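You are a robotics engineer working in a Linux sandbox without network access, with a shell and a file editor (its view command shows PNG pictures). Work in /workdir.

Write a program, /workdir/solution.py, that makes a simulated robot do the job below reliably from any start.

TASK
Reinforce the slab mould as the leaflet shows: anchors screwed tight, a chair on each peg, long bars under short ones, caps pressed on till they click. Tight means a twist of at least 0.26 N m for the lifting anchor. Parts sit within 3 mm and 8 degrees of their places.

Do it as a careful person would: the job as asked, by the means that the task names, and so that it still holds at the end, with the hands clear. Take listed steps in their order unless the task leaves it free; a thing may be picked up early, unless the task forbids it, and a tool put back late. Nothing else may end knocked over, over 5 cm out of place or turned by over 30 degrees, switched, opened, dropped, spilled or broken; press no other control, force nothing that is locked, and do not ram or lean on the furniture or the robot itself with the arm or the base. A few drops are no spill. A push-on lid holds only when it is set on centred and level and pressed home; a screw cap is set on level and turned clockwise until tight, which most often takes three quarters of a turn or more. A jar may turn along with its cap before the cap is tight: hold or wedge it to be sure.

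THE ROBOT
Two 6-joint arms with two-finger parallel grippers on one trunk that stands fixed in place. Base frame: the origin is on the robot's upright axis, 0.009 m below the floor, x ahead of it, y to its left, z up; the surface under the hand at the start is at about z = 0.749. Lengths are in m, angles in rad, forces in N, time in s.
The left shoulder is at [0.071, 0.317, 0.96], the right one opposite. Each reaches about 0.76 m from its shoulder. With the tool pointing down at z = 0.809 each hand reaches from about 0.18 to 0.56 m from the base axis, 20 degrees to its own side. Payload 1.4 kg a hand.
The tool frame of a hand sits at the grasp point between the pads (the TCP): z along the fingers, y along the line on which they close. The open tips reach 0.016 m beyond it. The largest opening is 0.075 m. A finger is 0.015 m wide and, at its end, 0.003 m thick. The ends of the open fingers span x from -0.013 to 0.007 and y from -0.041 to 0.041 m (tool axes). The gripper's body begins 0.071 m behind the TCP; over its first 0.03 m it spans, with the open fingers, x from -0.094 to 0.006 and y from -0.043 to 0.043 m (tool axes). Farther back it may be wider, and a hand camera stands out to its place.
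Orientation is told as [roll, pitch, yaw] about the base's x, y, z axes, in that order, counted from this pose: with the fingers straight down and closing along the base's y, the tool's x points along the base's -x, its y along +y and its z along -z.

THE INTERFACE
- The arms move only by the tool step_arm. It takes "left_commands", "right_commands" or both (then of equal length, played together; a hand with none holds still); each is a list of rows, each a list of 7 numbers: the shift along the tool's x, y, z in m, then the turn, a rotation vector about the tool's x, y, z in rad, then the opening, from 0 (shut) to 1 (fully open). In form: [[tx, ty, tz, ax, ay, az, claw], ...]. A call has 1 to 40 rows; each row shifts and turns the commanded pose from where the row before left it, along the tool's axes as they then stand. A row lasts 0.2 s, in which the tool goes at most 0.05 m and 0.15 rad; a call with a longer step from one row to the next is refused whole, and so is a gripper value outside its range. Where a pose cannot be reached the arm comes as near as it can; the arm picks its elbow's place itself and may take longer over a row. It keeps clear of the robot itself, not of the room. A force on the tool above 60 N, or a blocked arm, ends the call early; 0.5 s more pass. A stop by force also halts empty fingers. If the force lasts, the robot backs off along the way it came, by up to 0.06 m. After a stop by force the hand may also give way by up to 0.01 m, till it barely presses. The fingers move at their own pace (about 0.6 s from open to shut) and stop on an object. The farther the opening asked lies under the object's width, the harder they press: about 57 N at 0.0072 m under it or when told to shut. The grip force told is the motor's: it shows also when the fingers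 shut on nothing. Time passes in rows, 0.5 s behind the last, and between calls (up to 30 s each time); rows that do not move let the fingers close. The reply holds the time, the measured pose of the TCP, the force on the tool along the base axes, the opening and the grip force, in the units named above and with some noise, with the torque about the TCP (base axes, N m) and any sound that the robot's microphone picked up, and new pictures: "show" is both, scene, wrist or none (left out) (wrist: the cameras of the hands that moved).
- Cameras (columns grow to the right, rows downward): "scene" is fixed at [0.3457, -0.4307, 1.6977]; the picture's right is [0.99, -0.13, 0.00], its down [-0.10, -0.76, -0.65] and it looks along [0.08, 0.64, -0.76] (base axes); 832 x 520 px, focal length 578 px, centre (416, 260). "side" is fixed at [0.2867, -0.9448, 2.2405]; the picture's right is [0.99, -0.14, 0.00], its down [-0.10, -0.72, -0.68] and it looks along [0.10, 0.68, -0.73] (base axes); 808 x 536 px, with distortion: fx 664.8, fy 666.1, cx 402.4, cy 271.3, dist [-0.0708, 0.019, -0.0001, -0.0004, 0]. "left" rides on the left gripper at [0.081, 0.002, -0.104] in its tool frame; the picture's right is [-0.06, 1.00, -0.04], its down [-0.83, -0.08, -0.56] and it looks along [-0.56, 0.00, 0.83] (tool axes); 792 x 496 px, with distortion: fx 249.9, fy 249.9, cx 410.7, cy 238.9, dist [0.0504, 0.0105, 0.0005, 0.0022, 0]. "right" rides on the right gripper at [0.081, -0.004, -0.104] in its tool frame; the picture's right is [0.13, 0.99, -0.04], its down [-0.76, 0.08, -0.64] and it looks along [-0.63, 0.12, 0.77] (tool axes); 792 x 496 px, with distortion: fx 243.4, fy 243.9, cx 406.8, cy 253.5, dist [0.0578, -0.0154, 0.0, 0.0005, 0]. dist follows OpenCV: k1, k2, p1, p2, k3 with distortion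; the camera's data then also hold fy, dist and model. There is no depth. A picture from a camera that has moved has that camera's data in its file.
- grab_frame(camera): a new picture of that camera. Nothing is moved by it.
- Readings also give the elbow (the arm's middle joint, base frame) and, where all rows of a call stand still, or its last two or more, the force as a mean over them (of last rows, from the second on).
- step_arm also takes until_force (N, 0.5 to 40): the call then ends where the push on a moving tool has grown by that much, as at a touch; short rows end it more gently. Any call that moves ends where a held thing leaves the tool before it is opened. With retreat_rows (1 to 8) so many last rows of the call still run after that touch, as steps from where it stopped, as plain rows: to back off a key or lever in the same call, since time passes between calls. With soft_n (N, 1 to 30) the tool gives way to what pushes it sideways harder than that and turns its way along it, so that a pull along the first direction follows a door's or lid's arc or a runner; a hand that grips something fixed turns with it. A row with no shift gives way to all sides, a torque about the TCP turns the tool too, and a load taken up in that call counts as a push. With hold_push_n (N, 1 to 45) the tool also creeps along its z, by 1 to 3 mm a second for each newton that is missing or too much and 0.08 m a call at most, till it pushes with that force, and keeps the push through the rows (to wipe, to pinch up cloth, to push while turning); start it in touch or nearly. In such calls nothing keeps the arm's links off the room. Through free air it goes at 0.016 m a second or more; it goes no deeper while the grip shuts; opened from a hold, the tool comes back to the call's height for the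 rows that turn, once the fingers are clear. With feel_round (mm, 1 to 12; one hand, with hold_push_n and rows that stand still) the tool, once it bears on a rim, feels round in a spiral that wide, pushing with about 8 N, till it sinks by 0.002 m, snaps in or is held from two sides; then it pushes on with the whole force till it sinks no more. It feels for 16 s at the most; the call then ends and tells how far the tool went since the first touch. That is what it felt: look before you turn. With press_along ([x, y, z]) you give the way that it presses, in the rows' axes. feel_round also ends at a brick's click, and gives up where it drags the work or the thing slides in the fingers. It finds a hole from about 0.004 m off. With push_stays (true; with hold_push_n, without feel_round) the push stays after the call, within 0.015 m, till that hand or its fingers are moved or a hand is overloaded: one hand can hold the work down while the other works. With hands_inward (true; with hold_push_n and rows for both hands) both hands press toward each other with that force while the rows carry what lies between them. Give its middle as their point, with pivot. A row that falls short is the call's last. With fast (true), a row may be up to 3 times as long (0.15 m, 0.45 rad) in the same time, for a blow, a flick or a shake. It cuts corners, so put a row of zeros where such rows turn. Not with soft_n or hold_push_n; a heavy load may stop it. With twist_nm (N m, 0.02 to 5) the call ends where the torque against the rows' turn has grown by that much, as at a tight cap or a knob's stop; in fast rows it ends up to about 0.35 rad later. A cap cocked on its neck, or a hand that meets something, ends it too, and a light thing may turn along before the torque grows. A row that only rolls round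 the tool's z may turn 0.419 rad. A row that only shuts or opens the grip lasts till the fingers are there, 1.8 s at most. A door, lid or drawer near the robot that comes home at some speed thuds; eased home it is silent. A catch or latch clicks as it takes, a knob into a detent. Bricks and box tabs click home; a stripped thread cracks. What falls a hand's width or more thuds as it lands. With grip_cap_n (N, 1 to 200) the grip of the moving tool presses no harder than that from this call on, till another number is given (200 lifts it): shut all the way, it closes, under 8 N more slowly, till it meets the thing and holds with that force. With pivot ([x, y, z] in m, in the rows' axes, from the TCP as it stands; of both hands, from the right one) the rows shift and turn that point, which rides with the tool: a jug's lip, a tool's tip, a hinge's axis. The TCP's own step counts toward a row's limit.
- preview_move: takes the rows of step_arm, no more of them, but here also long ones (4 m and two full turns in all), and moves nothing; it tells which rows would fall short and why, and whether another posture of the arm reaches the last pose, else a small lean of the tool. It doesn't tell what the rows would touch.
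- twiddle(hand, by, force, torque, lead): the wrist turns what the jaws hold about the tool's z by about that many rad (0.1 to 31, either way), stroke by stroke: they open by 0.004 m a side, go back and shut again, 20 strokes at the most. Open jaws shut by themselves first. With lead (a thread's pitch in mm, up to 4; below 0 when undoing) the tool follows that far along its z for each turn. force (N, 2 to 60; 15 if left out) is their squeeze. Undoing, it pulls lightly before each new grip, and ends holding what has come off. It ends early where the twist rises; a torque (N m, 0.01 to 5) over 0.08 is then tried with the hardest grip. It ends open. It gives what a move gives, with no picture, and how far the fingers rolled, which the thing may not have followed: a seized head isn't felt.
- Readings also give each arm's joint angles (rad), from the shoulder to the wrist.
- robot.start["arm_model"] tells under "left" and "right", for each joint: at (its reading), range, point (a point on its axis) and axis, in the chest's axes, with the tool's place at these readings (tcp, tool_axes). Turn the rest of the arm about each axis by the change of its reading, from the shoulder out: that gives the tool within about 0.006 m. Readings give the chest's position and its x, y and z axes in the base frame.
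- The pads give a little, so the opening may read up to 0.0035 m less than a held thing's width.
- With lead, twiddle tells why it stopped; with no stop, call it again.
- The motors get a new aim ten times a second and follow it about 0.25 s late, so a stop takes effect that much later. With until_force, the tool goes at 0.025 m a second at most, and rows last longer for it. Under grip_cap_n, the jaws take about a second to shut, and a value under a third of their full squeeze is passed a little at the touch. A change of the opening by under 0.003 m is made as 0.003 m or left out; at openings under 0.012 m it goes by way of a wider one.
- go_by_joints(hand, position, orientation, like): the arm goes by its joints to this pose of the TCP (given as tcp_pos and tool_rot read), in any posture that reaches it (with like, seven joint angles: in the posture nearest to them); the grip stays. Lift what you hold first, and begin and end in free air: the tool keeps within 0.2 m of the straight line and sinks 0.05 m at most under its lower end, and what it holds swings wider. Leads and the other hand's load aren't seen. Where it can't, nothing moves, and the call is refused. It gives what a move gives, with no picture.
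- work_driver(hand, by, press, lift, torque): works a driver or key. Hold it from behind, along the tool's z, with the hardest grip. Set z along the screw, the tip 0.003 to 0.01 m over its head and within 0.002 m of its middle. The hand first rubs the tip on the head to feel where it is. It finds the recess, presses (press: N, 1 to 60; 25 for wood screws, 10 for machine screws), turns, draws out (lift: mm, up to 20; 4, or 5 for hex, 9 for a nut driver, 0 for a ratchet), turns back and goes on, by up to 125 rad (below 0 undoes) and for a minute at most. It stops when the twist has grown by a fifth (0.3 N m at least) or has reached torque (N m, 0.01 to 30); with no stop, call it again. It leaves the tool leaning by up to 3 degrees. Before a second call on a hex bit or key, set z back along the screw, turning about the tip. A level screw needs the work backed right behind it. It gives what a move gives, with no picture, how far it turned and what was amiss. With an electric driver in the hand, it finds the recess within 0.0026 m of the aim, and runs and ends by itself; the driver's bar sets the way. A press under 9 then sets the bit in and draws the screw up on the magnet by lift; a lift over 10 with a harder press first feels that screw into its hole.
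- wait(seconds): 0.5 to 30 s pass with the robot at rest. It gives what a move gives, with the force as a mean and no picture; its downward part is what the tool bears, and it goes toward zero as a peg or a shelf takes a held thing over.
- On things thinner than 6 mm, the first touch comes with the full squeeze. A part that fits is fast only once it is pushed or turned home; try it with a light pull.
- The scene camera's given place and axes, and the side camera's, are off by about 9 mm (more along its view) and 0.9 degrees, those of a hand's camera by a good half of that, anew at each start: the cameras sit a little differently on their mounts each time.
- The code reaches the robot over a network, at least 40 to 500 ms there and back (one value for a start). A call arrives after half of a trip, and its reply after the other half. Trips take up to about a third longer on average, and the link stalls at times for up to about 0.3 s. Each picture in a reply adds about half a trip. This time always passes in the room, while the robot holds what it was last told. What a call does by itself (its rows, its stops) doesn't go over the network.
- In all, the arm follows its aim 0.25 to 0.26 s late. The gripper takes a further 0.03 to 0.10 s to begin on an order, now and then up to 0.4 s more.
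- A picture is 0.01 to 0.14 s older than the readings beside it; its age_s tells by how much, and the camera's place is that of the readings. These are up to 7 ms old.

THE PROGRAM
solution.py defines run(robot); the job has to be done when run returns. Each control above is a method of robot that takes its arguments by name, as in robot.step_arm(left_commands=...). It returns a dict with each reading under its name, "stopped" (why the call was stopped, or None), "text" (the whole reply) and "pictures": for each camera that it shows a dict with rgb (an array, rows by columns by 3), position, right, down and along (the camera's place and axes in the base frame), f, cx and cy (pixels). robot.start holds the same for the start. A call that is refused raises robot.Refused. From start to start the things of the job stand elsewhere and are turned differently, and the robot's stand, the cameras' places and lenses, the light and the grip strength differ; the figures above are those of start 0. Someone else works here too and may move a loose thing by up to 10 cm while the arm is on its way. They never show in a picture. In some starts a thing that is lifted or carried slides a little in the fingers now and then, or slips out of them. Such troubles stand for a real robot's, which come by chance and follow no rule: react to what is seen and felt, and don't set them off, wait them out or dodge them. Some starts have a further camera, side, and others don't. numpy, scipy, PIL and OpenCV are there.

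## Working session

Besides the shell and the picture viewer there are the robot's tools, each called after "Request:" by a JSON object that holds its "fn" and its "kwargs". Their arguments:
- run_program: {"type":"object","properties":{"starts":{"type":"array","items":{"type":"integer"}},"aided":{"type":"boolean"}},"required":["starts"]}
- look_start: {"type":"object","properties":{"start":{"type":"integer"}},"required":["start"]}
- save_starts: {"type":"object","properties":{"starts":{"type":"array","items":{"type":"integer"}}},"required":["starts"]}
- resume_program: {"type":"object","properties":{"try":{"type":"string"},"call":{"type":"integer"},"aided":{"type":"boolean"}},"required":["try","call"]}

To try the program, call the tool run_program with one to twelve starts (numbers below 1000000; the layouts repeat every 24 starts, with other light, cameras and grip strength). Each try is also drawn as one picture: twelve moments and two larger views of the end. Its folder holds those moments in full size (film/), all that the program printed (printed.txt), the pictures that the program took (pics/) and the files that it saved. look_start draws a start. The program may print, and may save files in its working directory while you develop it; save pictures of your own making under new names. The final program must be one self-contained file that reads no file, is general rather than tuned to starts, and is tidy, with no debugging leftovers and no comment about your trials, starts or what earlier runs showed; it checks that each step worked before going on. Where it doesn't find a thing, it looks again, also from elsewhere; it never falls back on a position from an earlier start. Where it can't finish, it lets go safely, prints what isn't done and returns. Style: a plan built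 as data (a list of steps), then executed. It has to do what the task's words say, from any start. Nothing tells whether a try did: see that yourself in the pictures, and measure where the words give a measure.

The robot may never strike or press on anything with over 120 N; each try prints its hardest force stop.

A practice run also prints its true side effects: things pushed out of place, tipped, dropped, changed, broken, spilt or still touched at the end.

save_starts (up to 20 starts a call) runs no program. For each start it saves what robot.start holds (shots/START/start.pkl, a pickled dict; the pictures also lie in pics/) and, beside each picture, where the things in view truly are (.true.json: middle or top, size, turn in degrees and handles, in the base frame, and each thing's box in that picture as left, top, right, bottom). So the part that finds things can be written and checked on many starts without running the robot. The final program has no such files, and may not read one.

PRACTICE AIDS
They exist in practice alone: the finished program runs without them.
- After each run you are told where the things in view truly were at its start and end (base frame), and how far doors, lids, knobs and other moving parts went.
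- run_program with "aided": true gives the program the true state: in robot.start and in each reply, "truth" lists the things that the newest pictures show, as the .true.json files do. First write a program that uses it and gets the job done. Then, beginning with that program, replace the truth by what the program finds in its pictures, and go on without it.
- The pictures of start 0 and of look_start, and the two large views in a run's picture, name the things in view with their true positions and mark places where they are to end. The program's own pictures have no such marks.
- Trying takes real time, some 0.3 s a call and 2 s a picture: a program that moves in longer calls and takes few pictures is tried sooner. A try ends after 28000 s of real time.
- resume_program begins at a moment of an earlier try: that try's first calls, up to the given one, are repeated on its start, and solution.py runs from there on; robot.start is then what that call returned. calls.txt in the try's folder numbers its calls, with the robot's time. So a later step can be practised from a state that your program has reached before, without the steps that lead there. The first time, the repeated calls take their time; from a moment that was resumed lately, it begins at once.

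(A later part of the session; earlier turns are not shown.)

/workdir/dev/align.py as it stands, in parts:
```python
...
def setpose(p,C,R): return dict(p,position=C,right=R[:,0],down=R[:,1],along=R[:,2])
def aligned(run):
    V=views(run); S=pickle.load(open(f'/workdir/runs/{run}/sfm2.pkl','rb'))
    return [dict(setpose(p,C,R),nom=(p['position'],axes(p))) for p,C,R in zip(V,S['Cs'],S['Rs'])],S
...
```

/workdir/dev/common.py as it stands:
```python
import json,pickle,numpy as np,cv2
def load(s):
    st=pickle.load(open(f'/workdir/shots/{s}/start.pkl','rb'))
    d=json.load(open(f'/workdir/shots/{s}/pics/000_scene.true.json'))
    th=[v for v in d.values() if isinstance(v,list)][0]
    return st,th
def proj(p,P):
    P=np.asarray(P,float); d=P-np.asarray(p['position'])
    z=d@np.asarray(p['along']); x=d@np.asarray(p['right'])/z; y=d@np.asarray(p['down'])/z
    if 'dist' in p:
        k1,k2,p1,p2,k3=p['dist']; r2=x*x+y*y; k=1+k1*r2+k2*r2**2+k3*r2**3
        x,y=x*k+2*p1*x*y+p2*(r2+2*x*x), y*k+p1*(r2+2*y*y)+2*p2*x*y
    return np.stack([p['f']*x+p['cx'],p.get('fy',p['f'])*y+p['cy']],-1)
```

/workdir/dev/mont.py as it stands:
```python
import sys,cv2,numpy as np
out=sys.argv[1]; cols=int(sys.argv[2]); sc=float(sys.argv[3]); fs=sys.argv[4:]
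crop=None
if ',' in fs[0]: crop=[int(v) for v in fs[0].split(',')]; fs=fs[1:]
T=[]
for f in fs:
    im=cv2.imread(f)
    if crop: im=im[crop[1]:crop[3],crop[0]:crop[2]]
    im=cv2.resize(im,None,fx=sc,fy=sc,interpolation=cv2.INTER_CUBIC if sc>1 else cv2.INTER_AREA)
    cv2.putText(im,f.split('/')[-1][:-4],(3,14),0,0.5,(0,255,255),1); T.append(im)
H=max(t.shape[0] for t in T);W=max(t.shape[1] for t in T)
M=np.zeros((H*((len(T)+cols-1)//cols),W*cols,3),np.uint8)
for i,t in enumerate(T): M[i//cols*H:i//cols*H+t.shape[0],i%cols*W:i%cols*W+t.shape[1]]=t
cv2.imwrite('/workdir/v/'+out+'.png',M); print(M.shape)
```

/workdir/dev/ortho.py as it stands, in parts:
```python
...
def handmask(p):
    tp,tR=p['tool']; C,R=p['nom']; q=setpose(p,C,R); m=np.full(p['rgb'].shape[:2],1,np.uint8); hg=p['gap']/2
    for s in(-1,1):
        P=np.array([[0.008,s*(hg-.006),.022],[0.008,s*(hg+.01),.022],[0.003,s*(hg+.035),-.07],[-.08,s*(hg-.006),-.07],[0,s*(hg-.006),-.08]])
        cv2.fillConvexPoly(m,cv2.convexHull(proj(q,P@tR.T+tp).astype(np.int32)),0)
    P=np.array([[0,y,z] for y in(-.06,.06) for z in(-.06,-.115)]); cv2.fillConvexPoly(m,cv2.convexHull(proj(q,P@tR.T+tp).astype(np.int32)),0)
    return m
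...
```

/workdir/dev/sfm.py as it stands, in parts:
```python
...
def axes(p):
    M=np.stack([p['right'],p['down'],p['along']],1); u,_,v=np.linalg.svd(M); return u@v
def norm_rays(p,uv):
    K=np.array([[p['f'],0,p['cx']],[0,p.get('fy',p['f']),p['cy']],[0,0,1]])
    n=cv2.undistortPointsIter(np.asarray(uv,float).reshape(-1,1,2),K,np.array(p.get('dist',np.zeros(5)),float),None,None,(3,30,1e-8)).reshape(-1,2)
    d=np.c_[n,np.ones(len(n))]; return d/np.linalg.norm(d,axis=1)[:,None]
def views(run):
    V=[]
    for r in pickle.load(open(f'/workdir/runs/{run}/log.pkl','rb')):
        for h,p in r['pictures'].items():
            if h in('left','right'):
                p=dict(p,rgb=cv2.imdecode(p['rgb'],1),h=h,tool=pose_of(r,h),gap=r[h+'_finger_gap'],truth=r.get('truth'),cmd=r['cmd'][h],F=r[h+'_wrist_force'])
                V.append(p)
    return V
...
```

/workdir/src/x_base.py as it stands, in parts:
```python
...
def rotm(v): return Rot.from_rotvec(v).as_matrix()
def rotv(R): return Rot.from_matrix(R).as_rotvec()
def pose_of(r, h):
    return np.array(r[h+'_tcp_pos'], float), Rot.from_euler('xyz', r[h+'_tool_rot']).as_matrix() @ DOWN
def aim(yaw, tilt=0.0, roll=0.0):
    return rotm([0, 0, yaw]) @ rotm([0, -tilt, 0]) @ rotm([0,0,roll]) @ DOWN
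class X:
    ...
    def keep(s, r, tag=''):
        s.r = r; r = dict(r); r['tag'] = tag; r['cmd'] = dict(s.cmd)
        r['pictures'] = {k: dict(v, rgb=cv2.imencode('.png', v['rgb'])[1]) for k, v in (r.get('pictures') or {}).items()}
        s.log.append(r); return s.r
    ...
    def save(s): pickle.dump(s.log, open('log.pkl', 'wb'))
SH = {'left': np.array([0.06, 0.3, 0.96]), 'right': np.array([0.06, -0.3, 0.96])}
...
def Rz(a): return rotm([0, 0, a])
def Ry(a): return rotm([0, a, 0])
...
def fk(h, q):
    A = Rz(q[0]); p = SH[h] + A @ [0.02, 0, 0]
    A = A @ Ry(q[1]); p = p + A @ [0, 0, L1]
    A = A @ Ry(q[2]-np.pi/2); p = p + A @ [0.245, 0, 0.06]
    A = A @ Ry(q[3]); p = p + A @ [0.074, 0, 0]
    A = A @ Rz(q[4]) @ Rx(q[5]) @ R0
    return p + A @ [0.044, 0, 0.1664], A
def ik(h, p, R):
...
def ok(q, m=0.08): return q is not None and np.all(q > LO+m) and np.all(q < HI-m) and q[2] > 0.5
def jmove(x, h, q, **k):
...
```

View /workdir/v/a.png

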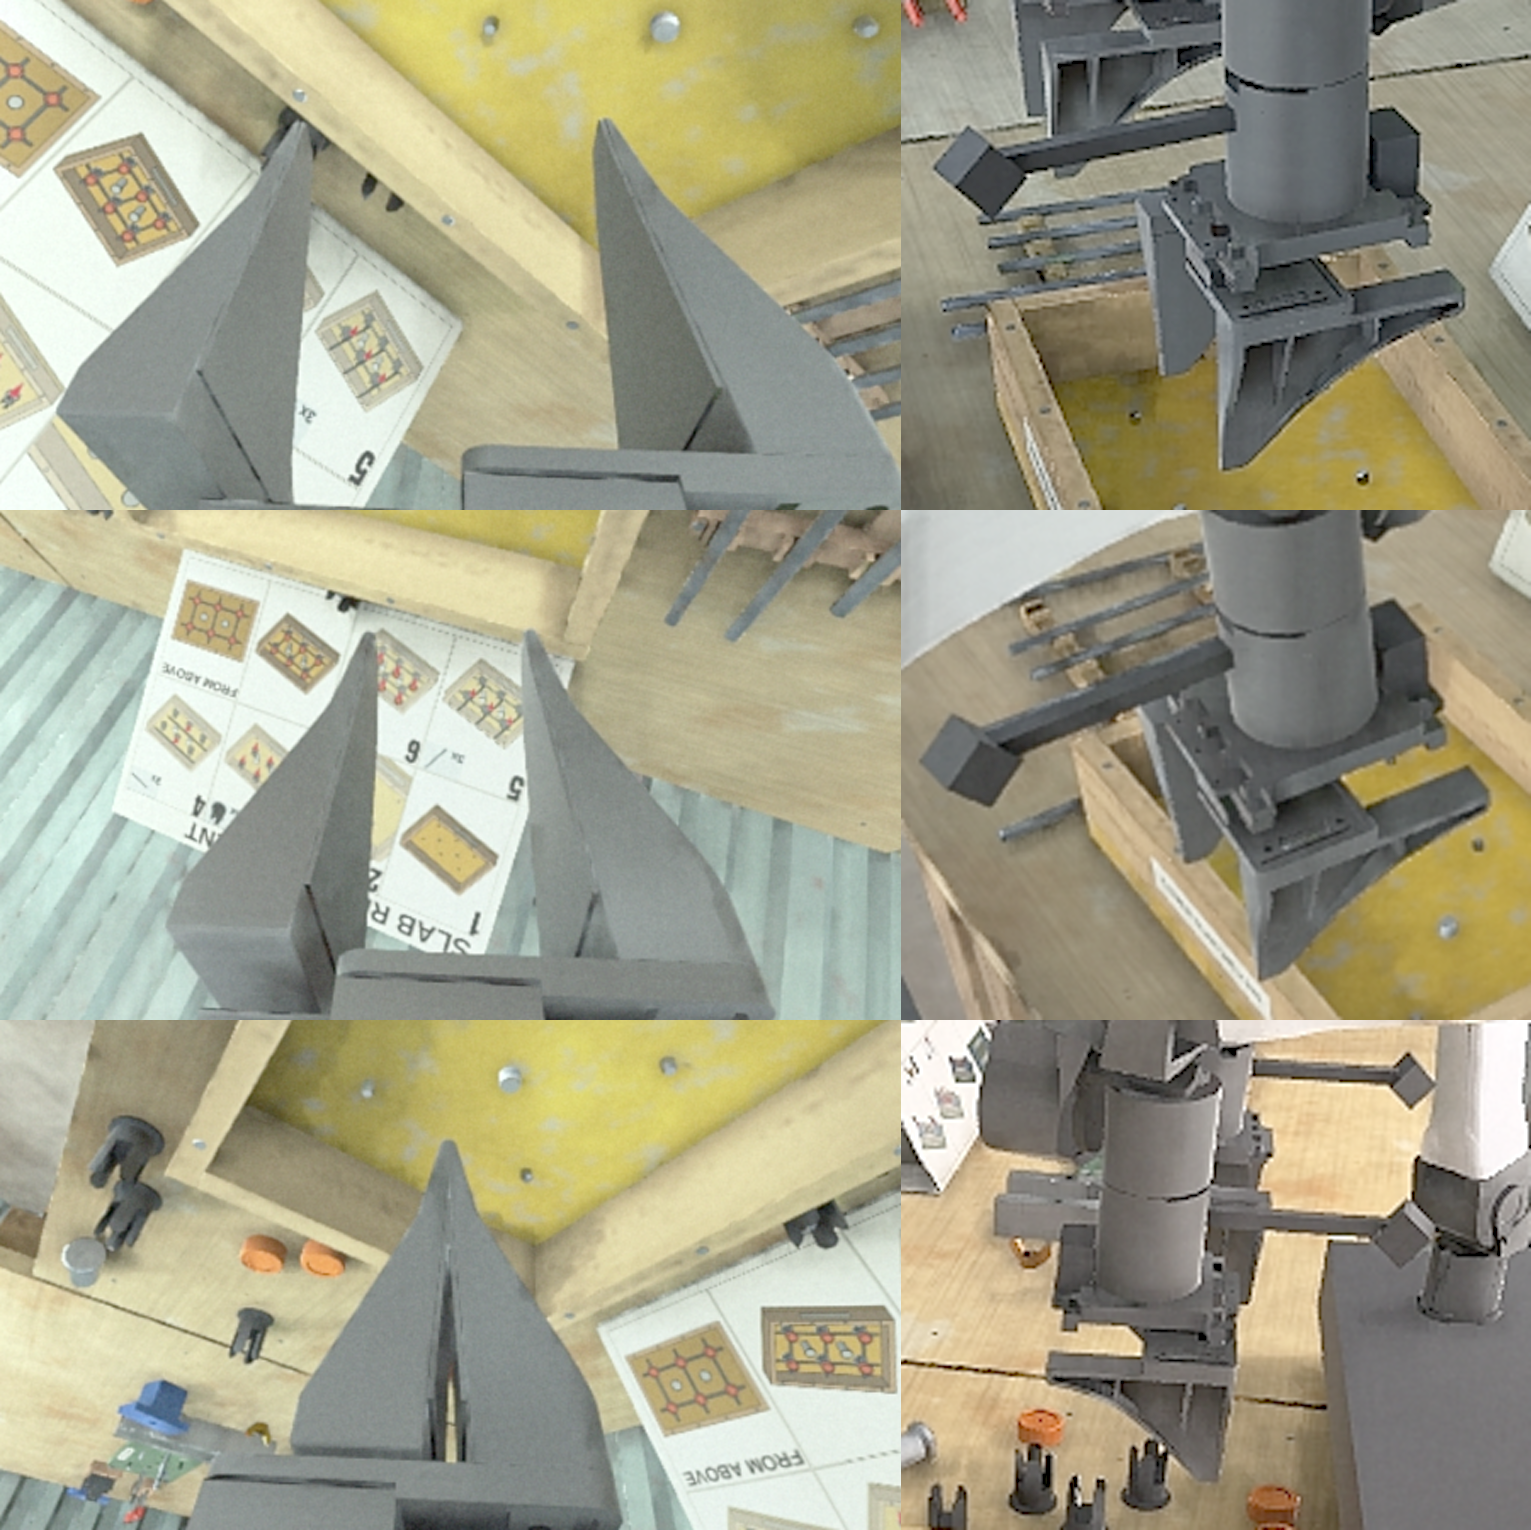

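```bash
cd /workdir/dev; cat > fing.py <<'EOF'
from align import *
from common import load
import os
# camera sets: list of (mount C,R in tool frame, intr, [(gap, feature image)])
def warm(rgb):
    f=rgb.astype(np.float32); g=np.median(f[440:490,340:450].reshape(-1,3),0); f=f/g*g.mean()
    return f[...,0]-f[...,2]
sets=[]
for run in('005_start5','005_start6','005_start10'):
    V=views(run)
    for h in('left','right'):
        W=[p for p in V if p['h']==h]; tp,tR=W[0]['tool']
        mc=np.mean([p['tool'][1].T@(p['position']-p['tool'][0]) for p in W],0); mR=Rot.from_matrix([p['tool'][1].T@axes(p) for p in W]).mean().as_matrix()
        G={}
        for p in W: G.setdefault(round(p['gap']/.0107),[]).append(p)
        sets.append(dict(name=(run,h),cam=setpose(W[0],mc,mR),ims=[(np.mean([p['gap'] for p in g]),np.mean([warm(p['rgb']) for p in g],0)) for g in G.values()]))
for s in sorted(map(int,os.listdir('../shots'))):
    if s in(5,6,10): continue
    st,_=load(s)
    for h in('left','right'):
        p=st['pictures'][h]; tp,tR=pose_of(st,h)
        sets.append(dict(name=(s,h),cam=setpose(p,tR.T@(p['position']-tp),tR.T@axes(p)),ims=[(.075,cv2.GaussianBlur(warm(p['rgb']),(0,0),.7))]))
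ZA=np.array([15,10,5,0,-5,-10,-20,-30,-40,-50,-57.]); ZB=np.array([14,8,0,-10,-20.])
g=np.r_[2,2.7,3.5,4.5,5.7,7.3,11,15,19,23,26, -8,-11,-15,-22,-30, 6,6, 0, 16, 4]
def curves(g,gap):
    out=[]
    for s in(-1,1):
        z=np.arange(14,-57,-1.); A=np.c_[np.interp(-z,[-16,60],g[16:18]),s*(gap*500+np.interp(-z,-ZA,g[:11])),z]; out.append((A,s))
        if gap>.03:
            z=np.arange(13,-20,-1.); B=np.c_[np.interp(-z,-ZB,g[11:16]),z*0+s*(gap*500+g[18]),z]; out.append((B,-s))
        y=np.linspace(.5,1.5,4); out.append((np.c_[y*0+g[20],s*(gap*500+y),y*0+g[19]],s))
    return out
def px(S,x,P): return proj(S['cam'],(P/1000-S['cam']['position']-x[:3]/1000)@rotm(x[3:]/1000)+S['cam']['position'])-.5
X=np.zeros((len(sets),6))
for it,L in enumerate([25,20,14,10,7,5,4,3,3,3,3]):
    n=len(g)+X.size; H=np.zeros((n,n)); b=np.zeros(n); allr=[]
    for k,S in enumerate(sets):
        for gap,im in S['ims']:
            cs=curves(g,gap); U=[px(S,X[k],c) for c,_ in cs]; N=[]
            for u,(c,s) in zip(U,cs):
                t=np.gradient(u,axis=0); t/=np.linalg.norm(t,axis=1)[:,None]; N.append(s*np.c_[t[:,1],-t[:,0]])
            U=np.vstack(U);N=np.vstack(N); o=np.arange(-L-2,L+2.1,.25); Q=(U[:,None]+N[:,None]*o[None,:,None]).astype(np.float32)
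            pr=cv2.remap(im,Q[...,0],Q[...,1],cv2.INTER_LINEAR); gr=np.gradient(cv2.GaussianBlur(pr,(25,1),3),axis=1); gr[:,:8]=0;gr[:,-8:]=0
            j=(gr*(np.roll(pr,8,1)<10)).argmax(1); i=np.arange(len(j)); j=np.clip(j,8,len(o)-9)
            for _ in range(4): j=np.clip(j+np.sign(gr[i,j+1]-gr[i,j-1]).astype(int)*(np.maximum(gr[i,j+1],gr[i,j-1])>gr[i,j]),8,len(o)-9)
            good=(pr[i,j+8]>18)&(pr[i,j-8]<10); d=o[j]
            f=lambda g,x:((np.vstack([px(S,x,c) for c,_ in curves(g,gap)])-U)*N).sum(1)
            J=np.array([f(g+e*.01,X[k])*100 for e in np.eye(len(g))]+[f(g,X[k]+e*.01)*100 for e in np.eye(6)]).T
            w=good/(1+(d/(L/4))**2)/(.5+L/10)**2*(1 if k<6 else .2); idx=np.r_[np.arange(len(g)),len(g)+6*k+np.arange(6)]
            H[np.ix_(idx,idx)]+=J.T@(J*w[:,None]); b[idx]+=J.T@(w*d); allr+=list(d[good])
    if it==0: g0=g.copy()
    pw=np.r_[np.ones(len(g))/(3 if it>1 else .2)**2,np.tile([1/3**2]*3+[1/5**2]*3,len(sets))]; pw[19]=100;pw[18]=100
    dx=np.linalg.solve(H+np.diag(pw),b-pw*np.r_[g-g0,X.ravel()]); g=g+dx[:len(g)]; X+=dx[len(g):].reshape(-1,6)
print(len(allr),np.median(np.abs(allr))); print(np.round(g,2)); print(np.round(X[:6],1)); print(X.mean(0),X.std(0))
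pickle.dump({S['name']:(S['cam']['position']+x[:3]/1000,rotm(x[3:]/1000)@axes(S['cam'])) for S,x in zip(sets,X)},open('mounts.pkl','wb'))
T=[]
for k in(0,3):
    gap,im=sets[k]['ims'][0]; im=cv2.cvtColor(cv2.resize(np.clip(im*3+30,0,255).astype(np.uint8),None,fx=3,fy=3),cv2.COLOR_GRAY2BGR)
    for c,_ in curves(g,gap):
        for u in px(sets[k],X[k],c): cv2.circle(im,tuple(np.round(u*3+1).astype(int).tolist()),1,(0,0,255),-1)
    T.append(im[600:1100,500:1900])
cv2.imwrite('../v/a.png',np.vstack(T))
EOF
time python3 fing.py
```

```text
10700 0.25
[  2.62   3.51   4.31   5.08   5.93   6.52  10.05  14.08  17.96  21.77  23.53  -7.42 -13.03 -19.54 -25.71 -32.3    6.73   8.6    0.13  15.99   6.49]
[[ 4.6 -6.2  5.5 -5.4  7.7  1.8]
 [-2.7  1.5  6.1  4.5  5.1  5.3]
 [-2.2 -4.9  3.1  7.  -4.7  0.5]
 [ 5.3 -3.5  1.6 16.2  4.4 12.1]
 [ 2.4  0.3 -1.4 -1.5  0.5 -0. ]
 [-8.6 -1.8  1.9  1.  12.7  0.1]]
[ 0.0995 -0.0777  0.8566 -0.0152  0.1963  0.6213] [4.4176 2.8142 4.1981 3.7722 3.2108 2.0794]
real	0m10.642s
user	0m10.438s
sys	0m0.291s
```

View /workdir/v/a.png

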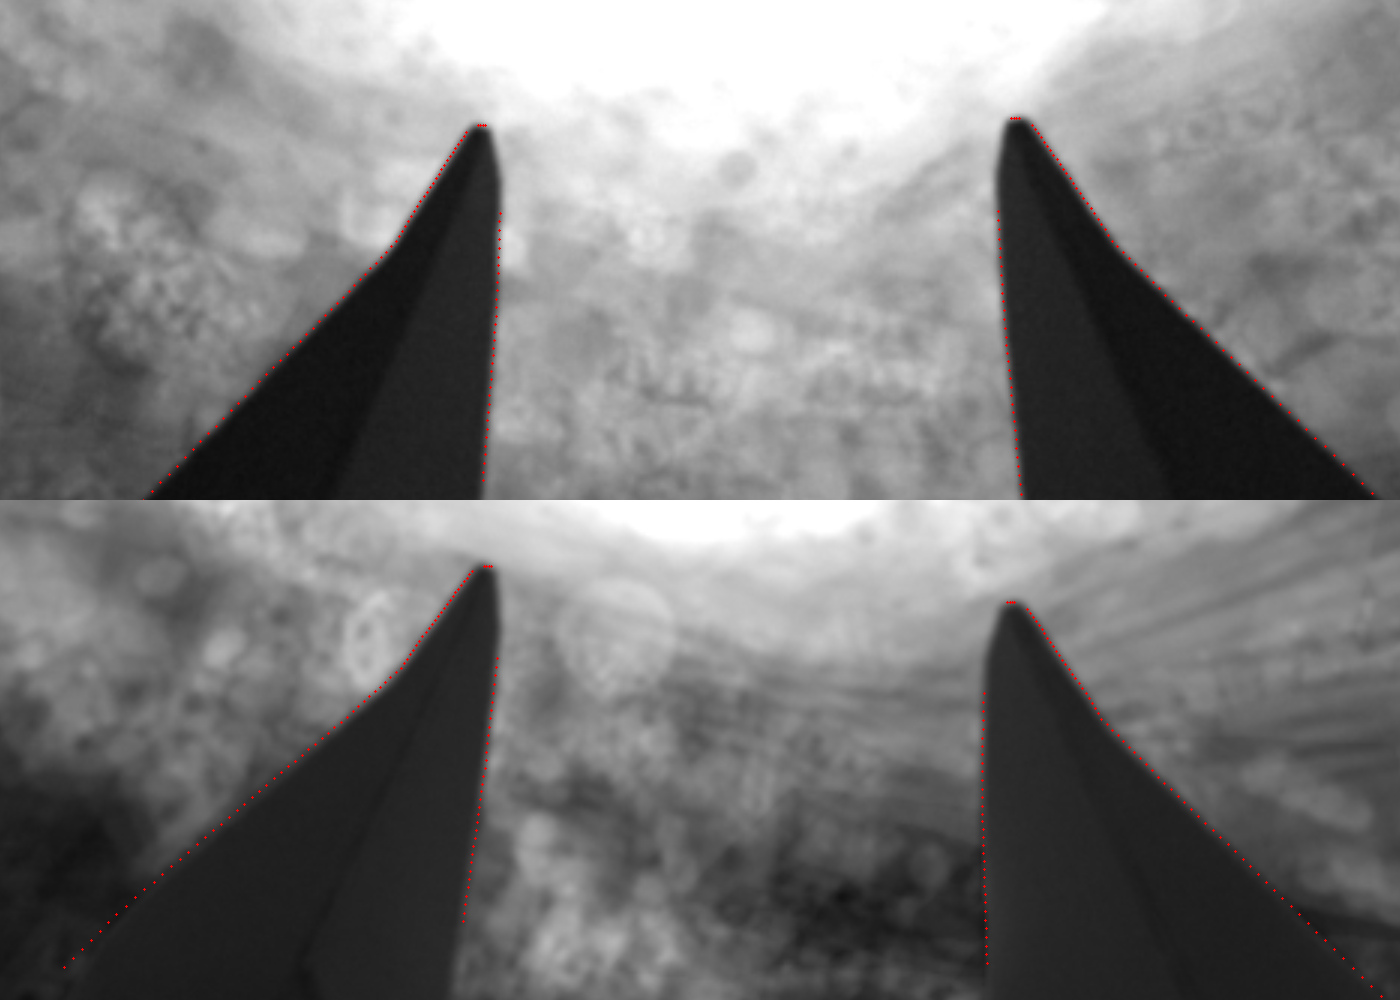

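```bash
cd /workdir/dev; cat > shp.py <<'EOF'
from align import *
from ortho import handmask
def ring(r,z,n=24): a=np.arange(n)*2*np.pi/n; return np.c_[r*np.cos(a),r*np.sin(a),np.full(n,z)]
def lathe(*rz): return np.vstack([ring(r,z) for r,z in rz])
def chair(g):
    rf,hf,rb,hb,w,h1,h2,rt,wt=g; P=[lathe((rf,0),(rf,hf)),lathe((rb,hf),(rb,hb))]
    def sec(r,w,z):
        a=np.linspace(np.arcsin(w/r),np.arccos(w/r),5); return np.vstack([np.c_[r*np.cos(a),r*np.sin(a),a*0+z],[w,w,z]])
    pr=np.vstack([sec(rb,w,hb),sec(rb,w,h1),sec(rt,wt,h2)])
    return P+[pr@Rz(k*np.pi/2).T for k in range(4)]
def cap(g): return [lathe((g[0],0),(g[0],g[1]),(g[2],g[3]))]
def anchor(g): return [lathe((g[0],0),(g[0],g[1])),lathe((g[2],g[1]),(g[2],g[3]))]
def outline(p,pieces,step=1.5):
    uvs=[proj(p,v)-.5 for v in pieces]; m=np.zeros(p['rgb'].shape[:2],np.uint8); out=[]; o=0
    for uv in uvs:
        a=cv2.convexHull(uv.astype(np.float32),returnPoints=False).ravel(); b=np.roll(a,-1)
        cv2.fillConvexPoly(m,np.round(uv[a]*16).astype(np.int32),1,8,4)
        e=uv[b]-uv[a]; L=np.linalg.norm(e,axis=1); c=np.r_[0,np.cumsum(L)]; s=np.arange(step/2,c[-1],step); k=np.searchsorted(c,s)-1; t=(s-c[k])/L[k]
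        out.append(np.c_[a[k]+o,b[k]+o,t,e[k,1]/L[k],-e[k,0]/L[k]]); o+=len(uv)
    out=np.vstack(out); I,J=out[:,:2].T.astype(int); t=out[:,2:3]; N=out[:,3:]; Vv=np.vstack(pieces); U=proj(p,Vv[I]*(1-t)+Vv[J]*t)-.5
    g=np.ones(len(U),bool)
    for d in(1.3,2.5):
        Q=(U+N*d).astype(np.float32); g&=cv2.remap(m|(1-p['free']),Q[None,:,0],Q[None,:,1],0,borderValue=1)[0]==0
    return I[g],J[g],t[g],N[g],U[g]
def search(im,U,N,L):
    o=np.arange(-L-2,L+2.1,.25); Q=(U[:,None]+N[:,None]*o[None,:,None]).astype(np.float32)
    pr=cv2.remap(im,Q[...,0],Q[...,1],cv2.INTER_LINEAR); gr=np.gradient(cv2.GaussianBlur(pr,(25,1),2.5),axis=1)
    j=gr[:,8:-8].argmax(1)+8; i=np.arange(len(j)); return o[j],pr[i,j+8]-pr[i,j-8],pr[i,j-8]
def fit(items,x,sig,Ls=(4,3,2,2,2),minc=12):
    x0=x.copy()
    for L in Ls:
        H=np.diag(1/sig**2); b=-(x-x0)/sig**2; R=[]
        for p,im,model in items:
            I,J,t,N,U=outline(p,model(x))
            if len(I)<4: continue
            d,c,ins=search(im,U,N,L)
            def f(x): Vv=np.vstack(model(x)); return ((proj(p,Vv[I]*(1-t)+Vv[J]*t)-.5-U)*N).sum(1)
            Jm=np.array([f(x+e*s*1e-3)/(s*1e-3) for e,s in zip(np.eye(len(x)),sig)]).T
            w=(c>minc)/(1+(d/(L/4))**2)/.5**2; H+=Jm.T@(Jm*w[:,None]); b+=Jm.T@(w*d); R+=list(d[c>minc])
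        x=x+np.linalg.solve(H,b)
    return x,np.median(np.abs(R)),len(R)
def prep(V):
    for p in V:
        if 'nom' not in p: p['nom']=(p['position'],axes(p))
        f=p['rgb'].astype(np.float32); g=np.median(f[440:490,340:450].reshape(-1,3),0); f=f/g*g.mean()
        p['warm']=f[...,0]-f[...,2]; p['dark']=1.5*f[...,0]-f[...,2]; p['red']=f[...,1]-.8*f[...,0]; p['free']=handmask(p)
def vis(p,P,dmax=.4):
    e=P-p['position']; uv=proj(p,P)
    return np.linalg.norm(e)<dmax and e@p['along']>.05 and 20<uv[0]<770 and 20<uv[1]<400 and p['free'][int(uv[1]),int(uv[0])]
def tile(p,pieces,S=260,draw=True):
    uv=proj(p,np.vstack(pieces))-.5; c=(uv.max(0)+uv.min(0))/2; k=S/((uv.max(0)-uv.min(0)).max()*1.25+6)
    im=cv2.warpAffine(p['rgb'],np.array([[k,0,S/2-k*c[0]],[0,k,S/2-k*c[1]]]),(S,S),flags=cv2.INTER_CUBIC); im=(255*(im/255.)**.6).astype(np.uint8)
    if draw:
        for u in outline(p,pieces)[4]: cv2.circle(im,tuple(np.round((u-c)*k+S/2).astype(int).tolist()),1,(0,255,255),-1)
    return im[...,::-1]
if __name__=='__main__':
    V,S=aligned('005_start10'); prep(V); zt=.738; s=.304/.313/1000; T=[]
    th=V[0]['truth']
    def show(items,x):
        it=sorted(items,key=lambda a:np.linalg.norm(a[0]['position']-a[2](x)[0][0]))[:6]; T.append(np.hstack([tile(p,m(x)) for p,_,m in (it*6)[:6]]))
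    items=[]; ch=[t for t in th if t['name']=='bar chair']; ch=[ch[2],ch[4]]
    for k,t in enumerate(ch):
        m=lambda x,k=k,t=t:[v*s@Rz(np.radians(t['yaw'])).T+[*(t['centre'][:2]+x[9+2*k:11+2*k]/1000),zt] for v in chair(x[:9])]
        items+=[(p,p['dark'],m) for p in V if vis(p,np.array(t['centre'])) and p['position'][1]<.0]
    x,r,n=fit(items,np.r_[20.7,4,16.5,20,5.6,40,47.2,15.5,9,np.zeros(4)],np.r_[np.ones(9)*2,np.ones(4)]); print('chair',x,r,n); show(items,x)
    from common import load
    sc=load(10)[0]['pictures']['scene']
    for a,b in(((456,371),(486,342)),((472,471),(497,441))):
        D=norm_rays(sc,[a,b])@axes(sc).T; P=sc['position']+D*((zt+.014-sc['position'][2])/D[:,2:]); c=P.mean(0); e=P[1]-P[0]
        m=lambda x:[(v*s)@(Rz(x[6])@Ry(np.pi/2-np.arctan((x[2]-x[0])/x[1]))).T+[x[4],x[5],zt+x[0]*s] for v in anchor(x[:4])]
        items=[(p,p['warm'],m) for p in V if vis(p,c,.5) and p['position'][1]<.0]
        x=np.r_[13,50,17,56,P[0,:2],np.arctan2(e[1],e[0])]
        x,r,n=fit(items,x,np.r_[.01,.01,.01,.01,.02,.02,.3],Ls=(16,12,10,8,6,4)); x,r,n=fit(items,x,np.r_[3,3,3,3,.02,.02,.3]); print('anchor',x,r,n); show(items,x)
    items=[]
    for i in(-1,0,1):
      for j in(-1,1):
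        m=lambda x,i=i,j=j:[(lathe((x[5],0),(x[5],x[6]),(x[7],x[8]))+[j*x[3],i*x[4],0])*s@Rz(x[2]).T+[x[0],x[1],zt+.0205]]
        items+=[(p,p['warm'],m) for p in V if vis(p,np.array([.4042+j*.059,.0715+i*.107,.76]),.3) and abs(p['position'][0]-.4)<.2 and abs(p['position'][1]-.07)<.25]
    n0=len(items)
    for i in(-1,1):
        m=lambda x,i=i:[(lathe((x[9],0),(x[9],x[10]))+[0,i*x[11],0])*s@Rz(x[2]).T+[x[0],x[1],zt+.0205]]
        items+=[(p,p['warm'],m) for p in V if vis(p,np.array([.4042,.0715+i*.053,.76]),.3)]
    x,r,n=fit(items,np.r_[.4042,.0715,0,61,110,3.5,5,1,10,5.5,10,55],np.r_[.002,.002,.01,np.ones(9)*2],minc=30); print('pegs',x,r,n); show(items[:n0],x); show(items[n0:],x)
    cv2.imwrite('../v/a.png',np.vstack(T))
EOF
time python3 shp.py
```

```text
chair [20.5034  2.5968 15.8119 20.4613  5.91   42.3842 46.2966 15.0607  7.8559 -1.0301  0.7812  1.7837  0.8548] 0.25 1490
anchor [10.5085 50.3381 14.8523 52.9434  0.3667 -0.2791  0.3384] 0.25 92
anchor [12.5111 49.8129 17.0366 55.8845  0.3221 -0.4312  0.5166] 0.25 78
pegs [  0.4036   0.0713   0.0009  59.8689 109.7974   3.6059   5.1069   2.7949   7.5388   5.9284   8.8482  54.9158] 0.25 2190
real	0m2.297s
user	0m2.196s
sys	0m0.241s
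```

View /workdir/v/a.png

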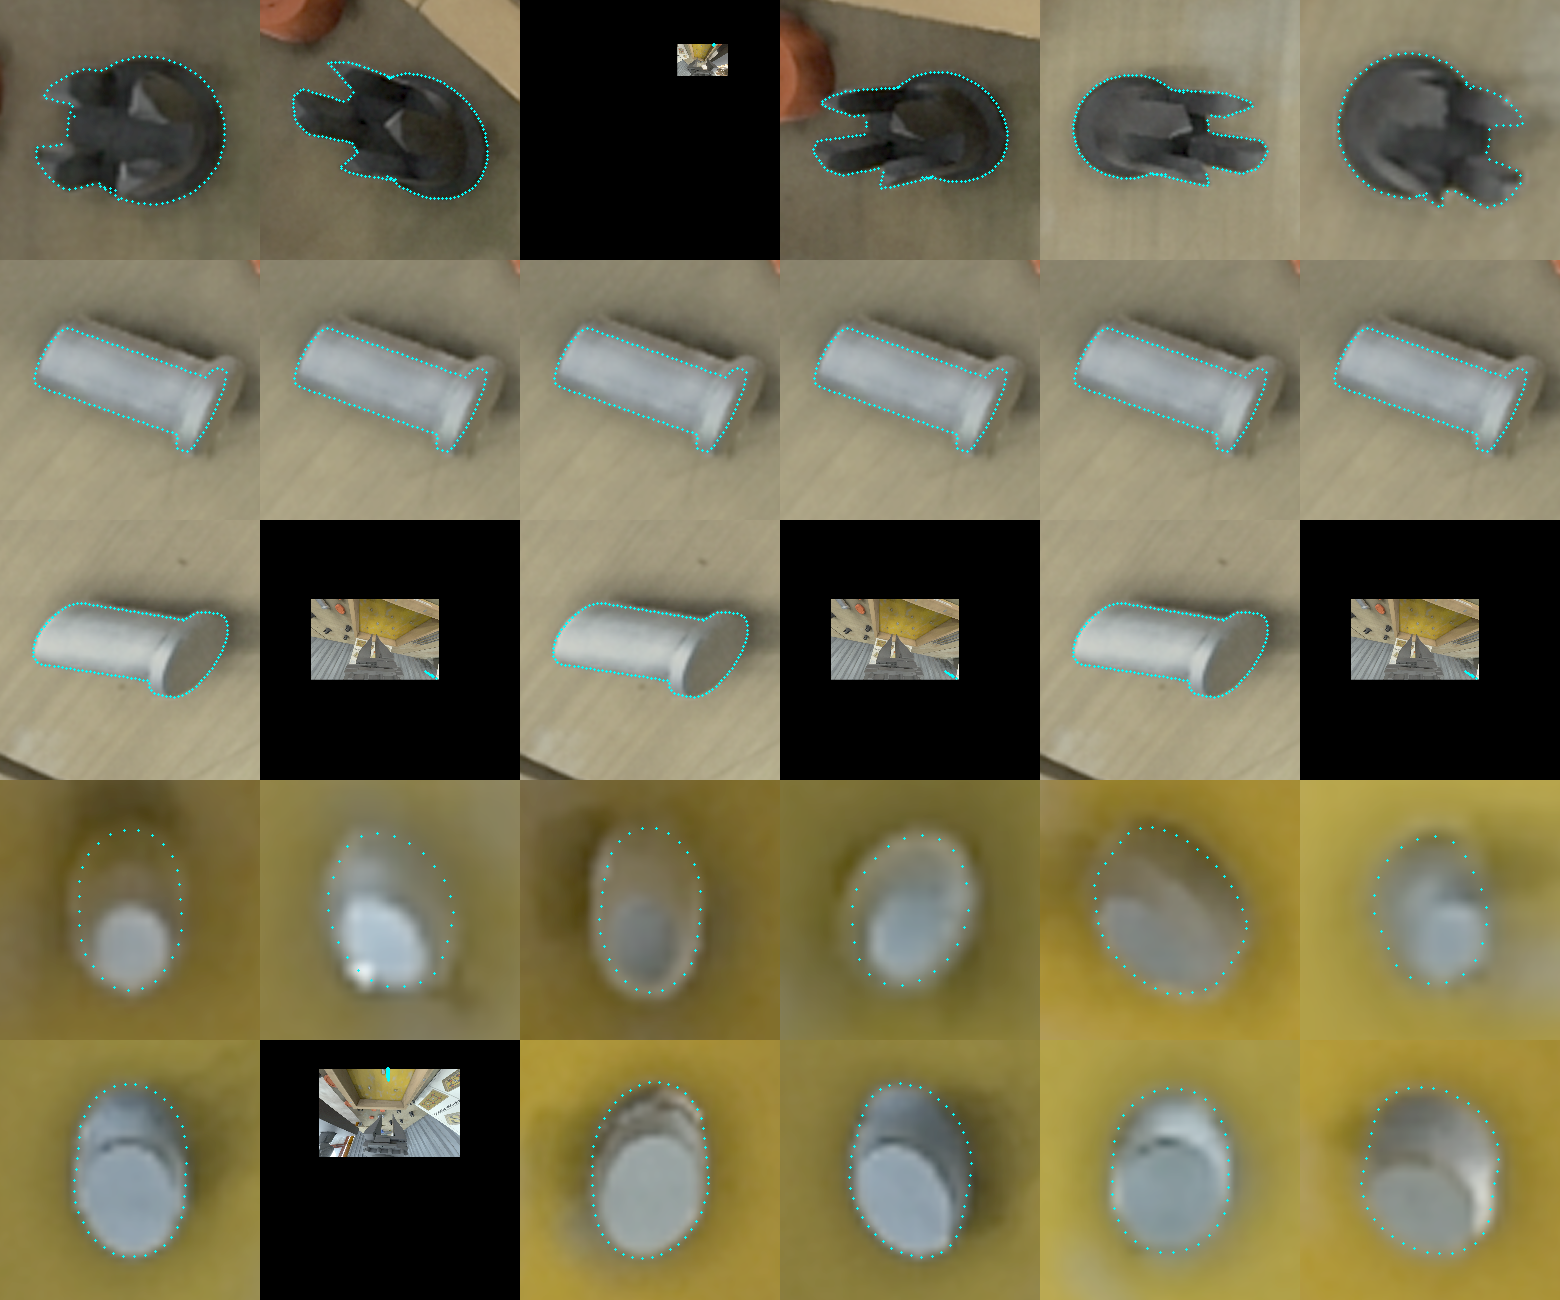

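```bash
cd /workdir/dev; cat > cal10.py <<'EOF'
from errfit import *
MT=pickle.load(open('mounts.pkl','rb')); run='005_start10'; V,S=aligned(run); out={}
for h in('left','right'):
    W=[p for p in V if p['h']==h]; Q=np.array([ik(h,*p['tool']) for p in W]); Qc=np.array([ik(h,*p['cmd']) for p in W]); dirn=np.sign(np.diff(Qc,axis=0,prepend=Qc[:1])); mc,mR=MT[(run,h)]
    def f(x):
        r=[]
        for p,q,d in zip(W,Q,dirn):
            a,R=fk(h,q+x[:6]-d*np.array([2.5,.7,.3,.3,1,.9])/1000); C=a+R@(mc+x[6:9]); Rc=R@rotm(x[9:12])@mR
            G=rotm(x[15:18]); C=G@(C-SH[h])+SH[h]+x[12:15]; Rc=G@Rc
            r+=[*((C-p['position'])/.0005),*(rotv(Rc@axes(p).T)/.0015)]
        return np.r_[r,x[:6]/.03,x[6:9]/.0005,x[9:12]/.003,x[12:15]/.005,x[15:18]/.015]
    s=least_squares(f,np.zeros(18)); print(h,np.round(s.x*1e3,1),s.fun[:132].reshape(-1,6).std(0)); x=s.x
    out[h]=np.round(np.r_[x[:6],x[12:],mc+x[6:9],rotv(rotm(x[9:12])@mR)],5).tolist()
open('../src/x_cal.py','w').write('CAL = '+repr(out)+'''
CAL = {h: np.array(v) for h, v in CAL.items()}
def true_pose(h, p, R):
    c = CAL[h]; a, A = fk(h, ik(h, p, R)+c[:6]); G = rotm(c[9:12]); return G@(a-SH[h])+SH[h]+c[6:9], G@A
def read_q(h, p, R):
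    c = CAL[h]; G = rotm(c[9:12]); return ik(h, G.T@(np.array(p)-SH[h]-c[6:9])+SH[h], G.T@R)-c[:6]
def now(x, h): return true_pose(h, *pose_of(x.r, h))
def extra(r):
    skip = ('t:', 'left_', 'right_', 'chest', 'left joints', 'right joints')
    return [l for l in r['text'].split('\\n') if not l.startswith(skip)]
def report(x, h, tag, p=None, R=None):
    a, A = now(x, h); r = x.r
    print(len(x.log)-1, tag, 't', r['t'], a, '' if p is None else (np.round((a-p)*1000, 1).tolist(), np.round(np.degrees(rotv(A@R.T)), 1).tolist()), 'F', r[h+'_wrist_force'], r[h+'_wrist_torque'], 'gap', r[h+'_finger_gap'], r[h+'_grasp_force'], extra(r))
def path(x, h, poses, tag, still=0, v=0.03, **k):
    rows = []
    for p, R in poses:
        rows += x.rows(h, p, R, v=v); x.cmd[h] = (p, R)
    rows += [[0]*6+[x.claw[h]]]*still
    for i in range(0, len(rows), 40):
        x.keep(x.robot.step_arm(**{h+'_commands': [[float(v) for v in w] for w in rows[i:i+40]]}, **(k if i+40 >= len(rows) else {})), tag)
def go(x, h, p, R, tag='', joint=False, dither=True, **k):
    q = read_q(h, p, R); assert ok(q, 0.01), q
    q0 = ik(h, *x.cmd[h]); n = int(np.ceil(np.abs(q-q0).max()/0.1))+1 if joint else 1
    qs = [q0+(q-q0)*i/n for i in range(1, n+1)]
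    if dither:
        A = np.array([.008, .008, -.008, .014, .014, .014])
        qs += [q+A*a for a in (1, -.8, .65, -.5, .35, -.2, 0)]
    path(x, h, [fk(h, w) for w in qs], tag, **k); report(x, h, tag, np.array(p), R)
def grip(x, h, w, tag='grip', **k):
    x.claw[h] = w/0.075; path(x, h, [], tag, still=2, **k); report(x, h, tag)
def sync(x, h):
    x.keep(x.robot.go_by_joints(hand=h, position=x.r[h+'_tcp_pos'], orientation=x.r[h+'_tool_rot'])); x.cmd[h] = pose_of(x.log[-2], h); report(x, h, 'sync')
''')
EOF
python3 cal10.py; cd ..; cat > src/x3.py <<'EOF'
def run(robot):
    x = X(robot); h = 'right'; zt = .738; s = .304/.313; Z = np.array([0, 0, 1.])
    try:
        jmove(x, 'left', np.array([1.0, -0.1, 1.6, 1.3, 0, 0]))
        hd = 0.5166; ax = Rz(hd) @ [np.cos(.09), 0, np.sin(.09)]
        g = np.array([.3221, -.4312, zt+.0125*s]) + ax*0.036
        R = aim(hd, -0.70); g = g - R[:, 2]*0.003
        go(x, h, [.33, -.35, .9], aim(hd, -0.2), 'via', joint=True, dither=False)
        x.claw[h] = .05/.075
        go(x, h, g+Z*0.05, R, 'pre', joint=True, show='wrist')
        go(x, h, g, R, 'at', v=0.01, show='wrist')
        grip(x, h, 0, show='wrist')
        go(x, h, g+Z*0.06, R, 'lift', v=0.01, show='wrist')
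        R2 = aim(0.3, -0.70+np.pi/2-.09); g2 = np.array([.45, -.3, zt+0.038])
        go(x, h, g2+Z*0.08, R2, 'turn', joint=True, show='wrist')
        go(x, h, g2+Z*0.008, R2, 'low', v=0.01, show='wrist')
        go(x, h, g2-Z*0.012, R2, 'down', v=0.002, dither=False, until_force=3, show='both')
        grip(x, h, 0.06, show='wrist')
        go(x, h, g2+Z*0.08, R2, 'up', v=0.01, show='wrist')
        sync(x, h)
        go(x, h, g2+Z*0.08, R2, 'up', v=0.01)
        go(x, h, g2+Z*0.06, aim(0), 'over', show='both')
    finally:
        x.save()
EOF
cat src/x_base.py src/x_cal.py src/x3.py > solution.py; python3 -c "
from solution import *
for t in(-.5,-.6,-.7,-.8): print(read_q('right',np.array([.355,-.413,.81]),aim(.5166,t)))"
```

```text
left [  1.5   7.8   5.9  -7.3 -12.   33.1  -0.7  -0.2   0.4   2.8  -4.2   0.9  -0.   -1.1  -2.5   8.2 -17.6   0.4] [0.6813 0.9255 0.763  1.0267 0.7607 0.6997]
right [ -2.7   9.5   5.6  -6.2   2.2 -56.5  -1.   -0.1   0.5  -1.7   3.8   0.2  -0.8   1.8  -2.1  -6.9 -17.8  -0.7] [0.7895 1.1255 1.1143 0.9587 1.0688 0.9811]
[-0.1367  0.8499  1.5126  1.1965 -0.2953 -0.5401]
[-0.1189  0.936   1.4167  1.2999 -0.3416 -0.496 ]
[-0.1038  1.0256  1.3167  1.4073 -0.384  -0.4497]
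[-0.091   1.1189  1.212   1.5192 -0.4225 -0.4012]
```

Request:
{"fn": "run_program", "kwargs": {"starts": [10], "aided": true}}

```text
start 10: the program ran to its end; ended at 47 s after 15 calls; force stops 0; side effects: none; picture: runs/006_start10/film.png
truly, at the start (base frame, m): bar chair middle [0.587, -0.092, 0.761], turned -123.0 degrees; bar chair middle [0.691, -0.235, 0.761], turned -152.0 degrees; bar chair middle [0.534, -0.18, 0.761], turned 110.0 degrees; bar chair middle [0.51, -0.402, 0.761], turned -21.0 degrees; bar chair middle [0.268, -0.155, 0.761], turned 79.0 degrees; bar chair middle [0.64, -0.372, 0.761], turned -77.0 degrees; short ribbed bar middle [0.402, 0.482, 0.758], turned -90.0 degrees; short ribbed bar middle [0.402, 0.443, 0.758], turned -90.0 degrees; short ribbed bar middle [0.402, 0.404, 0.758], turned -90.0 degrees; long ribbed bar middle [0.402, 0.364, 0.758], turned -90.0 degrees; long ribbed bar middle [0.402, 0.325, 0.758], turned -90.0 degrees; chair cap middle [0.211, -0.036, 0.746], turned -106.0 degrees; chair cap middle [0.565, -0.012, 0.746], turned -86.0 degrees; chair cap middle [0.21, -0.143, 0.746], turned 177.0 degrees; chair cap middle [0.404, -0.193, 0.746], turned -13.0 degrees; chair cap middle [0.34, -0.181, 0.746], turned -121.0 degrees
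truly, at the end (base frame, m): bar chair middle [0.587, -0.092, 0.761], turned -123.0 degrees; bar chair middle [0.691, -0.235, 0.761], turned -152.0 degrees; bar chair middle [0.534, -0.18, 0.761], turned 110.0 degrees; bar chair middle [0.51, -0.402, 0.761], turned -21.0 degrees; bar chair middle [0.268, -0.155, 0.761], turned 79.0 degrees; bar chair middle [0.64, -0.372, 0.761], turned -77.0 degrees; short ribbed bar middle [0.402, 0.482, 0.758], turned -90.0 degrees; short ribbed bar middle [0.402, 0.443, 0.758], turned -90.0 degrees; short ribbed bar middle [0.402, 0.404, 0.758], turned -90.0 degrees; long ribbed bar middle [0.402, 0.364, 0.758], turned -90.0 degrees; long ribbed bar middle [0.402, 0.325, 0.758], turned -90.0 degrees; chair cap middle [0.211, -0.036, 0.746], turned -106.0 degrees; chair cap middle [0.565, -0.012, 0.746], turned -86.0 degrees; chair cap middle [0.21, -0.143, 0.746], turned 177.0 degrees; chair cap middle [0.404, -0.193, 0.746], turned -13.0 degrees; chair cap middle [0.34, -0.181, 0.746], turned -121.0 degrees
0  t 5.7 err [ 2.0734  0.1967 -2.3117] [-0.0104  0.0089 -0.0013] F [1.9, 2.8, 2.3] None
1 via t 8.9 [ 0.3313 -0.3479  0.9044] ([1.3, 2.1, 4.4], [0.4, -0.7, -0.3]) F [-0.1, 0.8, 1.6] [0.04, 0.04, -0.03] gap 0.075 0.0 []
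2 pre t 12.7 [ 0.3551 -0.4113  0.8071] ([0.1, 1.3, 1.4], [0.2, -0.4, 0.0]) F [-2.6, 0.7, 0.4] [-0.04, -0.03, -0.02] gap 0.05 0.1 []
3 at t 16.2 [ 0.3559 -0.4119  0.758 ] ([0.9, 0.6, 2.3], [0.2, -0.4, -0.1]) F [-1.2, 0.6, 1.6] [0.02, -0.02, 0.0] gap 0.05 0.0 []
4 grip t 17.8 [ 0.356  -0.4119  0.7581]  F [-2.1, 0.4, 1.2] [-0.06, 0.0, 0.02] gap 0.033 53.7 []
5 lift t 21.5 [ 0.3569 -0.4101  0.8015] ([2.0, 2.4, -14.2], [0.6, -0.9, -0.6]) F [1.1, -1.0, -3.2] [0.01, 0.01, 0.01] gap 0.033 54.3 []
6 turn t 27.3 [ 0.4402 -0.3005  0.8434] ([-9.8, -0.5, -12.6], [0.1, 3.0, -0.3]) F [1.2, -0.2, -2.9] [0.03, 0.04, 0.01] gap 0.033 54.2 []
7 low t 31.4 [ 0.4461 -0.3009  0.7821] ([-3.9, -0.9, -1.9], [0.1, 1.0, -0.3]) F [-1.5, 0.3, 1.7] [0.0, 0.04, 0.01] gap 0.033 54.0 []
8 down t 33.0 [ 0.4487 -0.301   0.782 ] ([-1.3, -1.0, 18.0], [0.1, 0.2, -0.3]) F [-0.2, 0.8, 1.9] [-0.01, 0.04, 0.0] gap 0.033 53.7 ["stopped in row 3 (right hand): the force on the tool changed by as much as was asked; the commanded pose now lies on the row's line, as far along as the tool got"]
9 grip t 34.8 [ 0.4478 -0.3012  0.7815]  F [0.1, 0.3, -0.2] [-0.03, -0.04, -0.01] gap 0.0601 0.0 []
10 up t 39.3 [ 0.445  -0.3011  0.8689] ([-5.0, -1.1, 12.9], [0.1, 1.6, -0.4]) F [0.5, 0.9, -0.2] [-0.02, 0.04, -0.03] gap 0.0601 0.1 []
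11 sync t 40.5 [ 0.445  -0.3013  0.8688]  F [0.9, -0.4, -0.4] [0.01, 0.02, -0.03] gap 0.0601 0.2 []
12 up t 43.2 [ 0.4501 -0.3007  0.8576] ([0.1, -0.7, 1.6], [-0.0, -0.1, -0.1]) F [-1.5, -0.5, 0.0] [0.04, 0.03, 0.0] gap 0.0601 0.0 []
13 over t 46.6 [ 0.449  -0.3008  0.8378] ([-1.0, -0.8, 1.8], [-0.1, -0.1, -0.1]) F [-4.6, 0.2, -0.2] [0.01, 0.0, -0.01] gap 0.0601 0.0 []
```

```bash
cd /workdir/runs/006_start10/pics; python3 /workdir/dev/mont.py a 4 1 200,60,600,360 $(ls *_right.png | tail -n +2) $(ls *_scene.png | tail -n +2 | head -0); python3 - <<'EOF'
import cv2,glob
a=cv2.imread('/workdir/v/a.png')
for i,f in enumerate(sorted(glob.glob('*_scene.png'))[1:3]): a[600:900,400+400*i:800+400*i]=cv2.imread(f)[180:480,330:730]
cv2.imwrite('/workdir/v/a.png',a)
EOF
```

```text
(900, 1600, 3)
```

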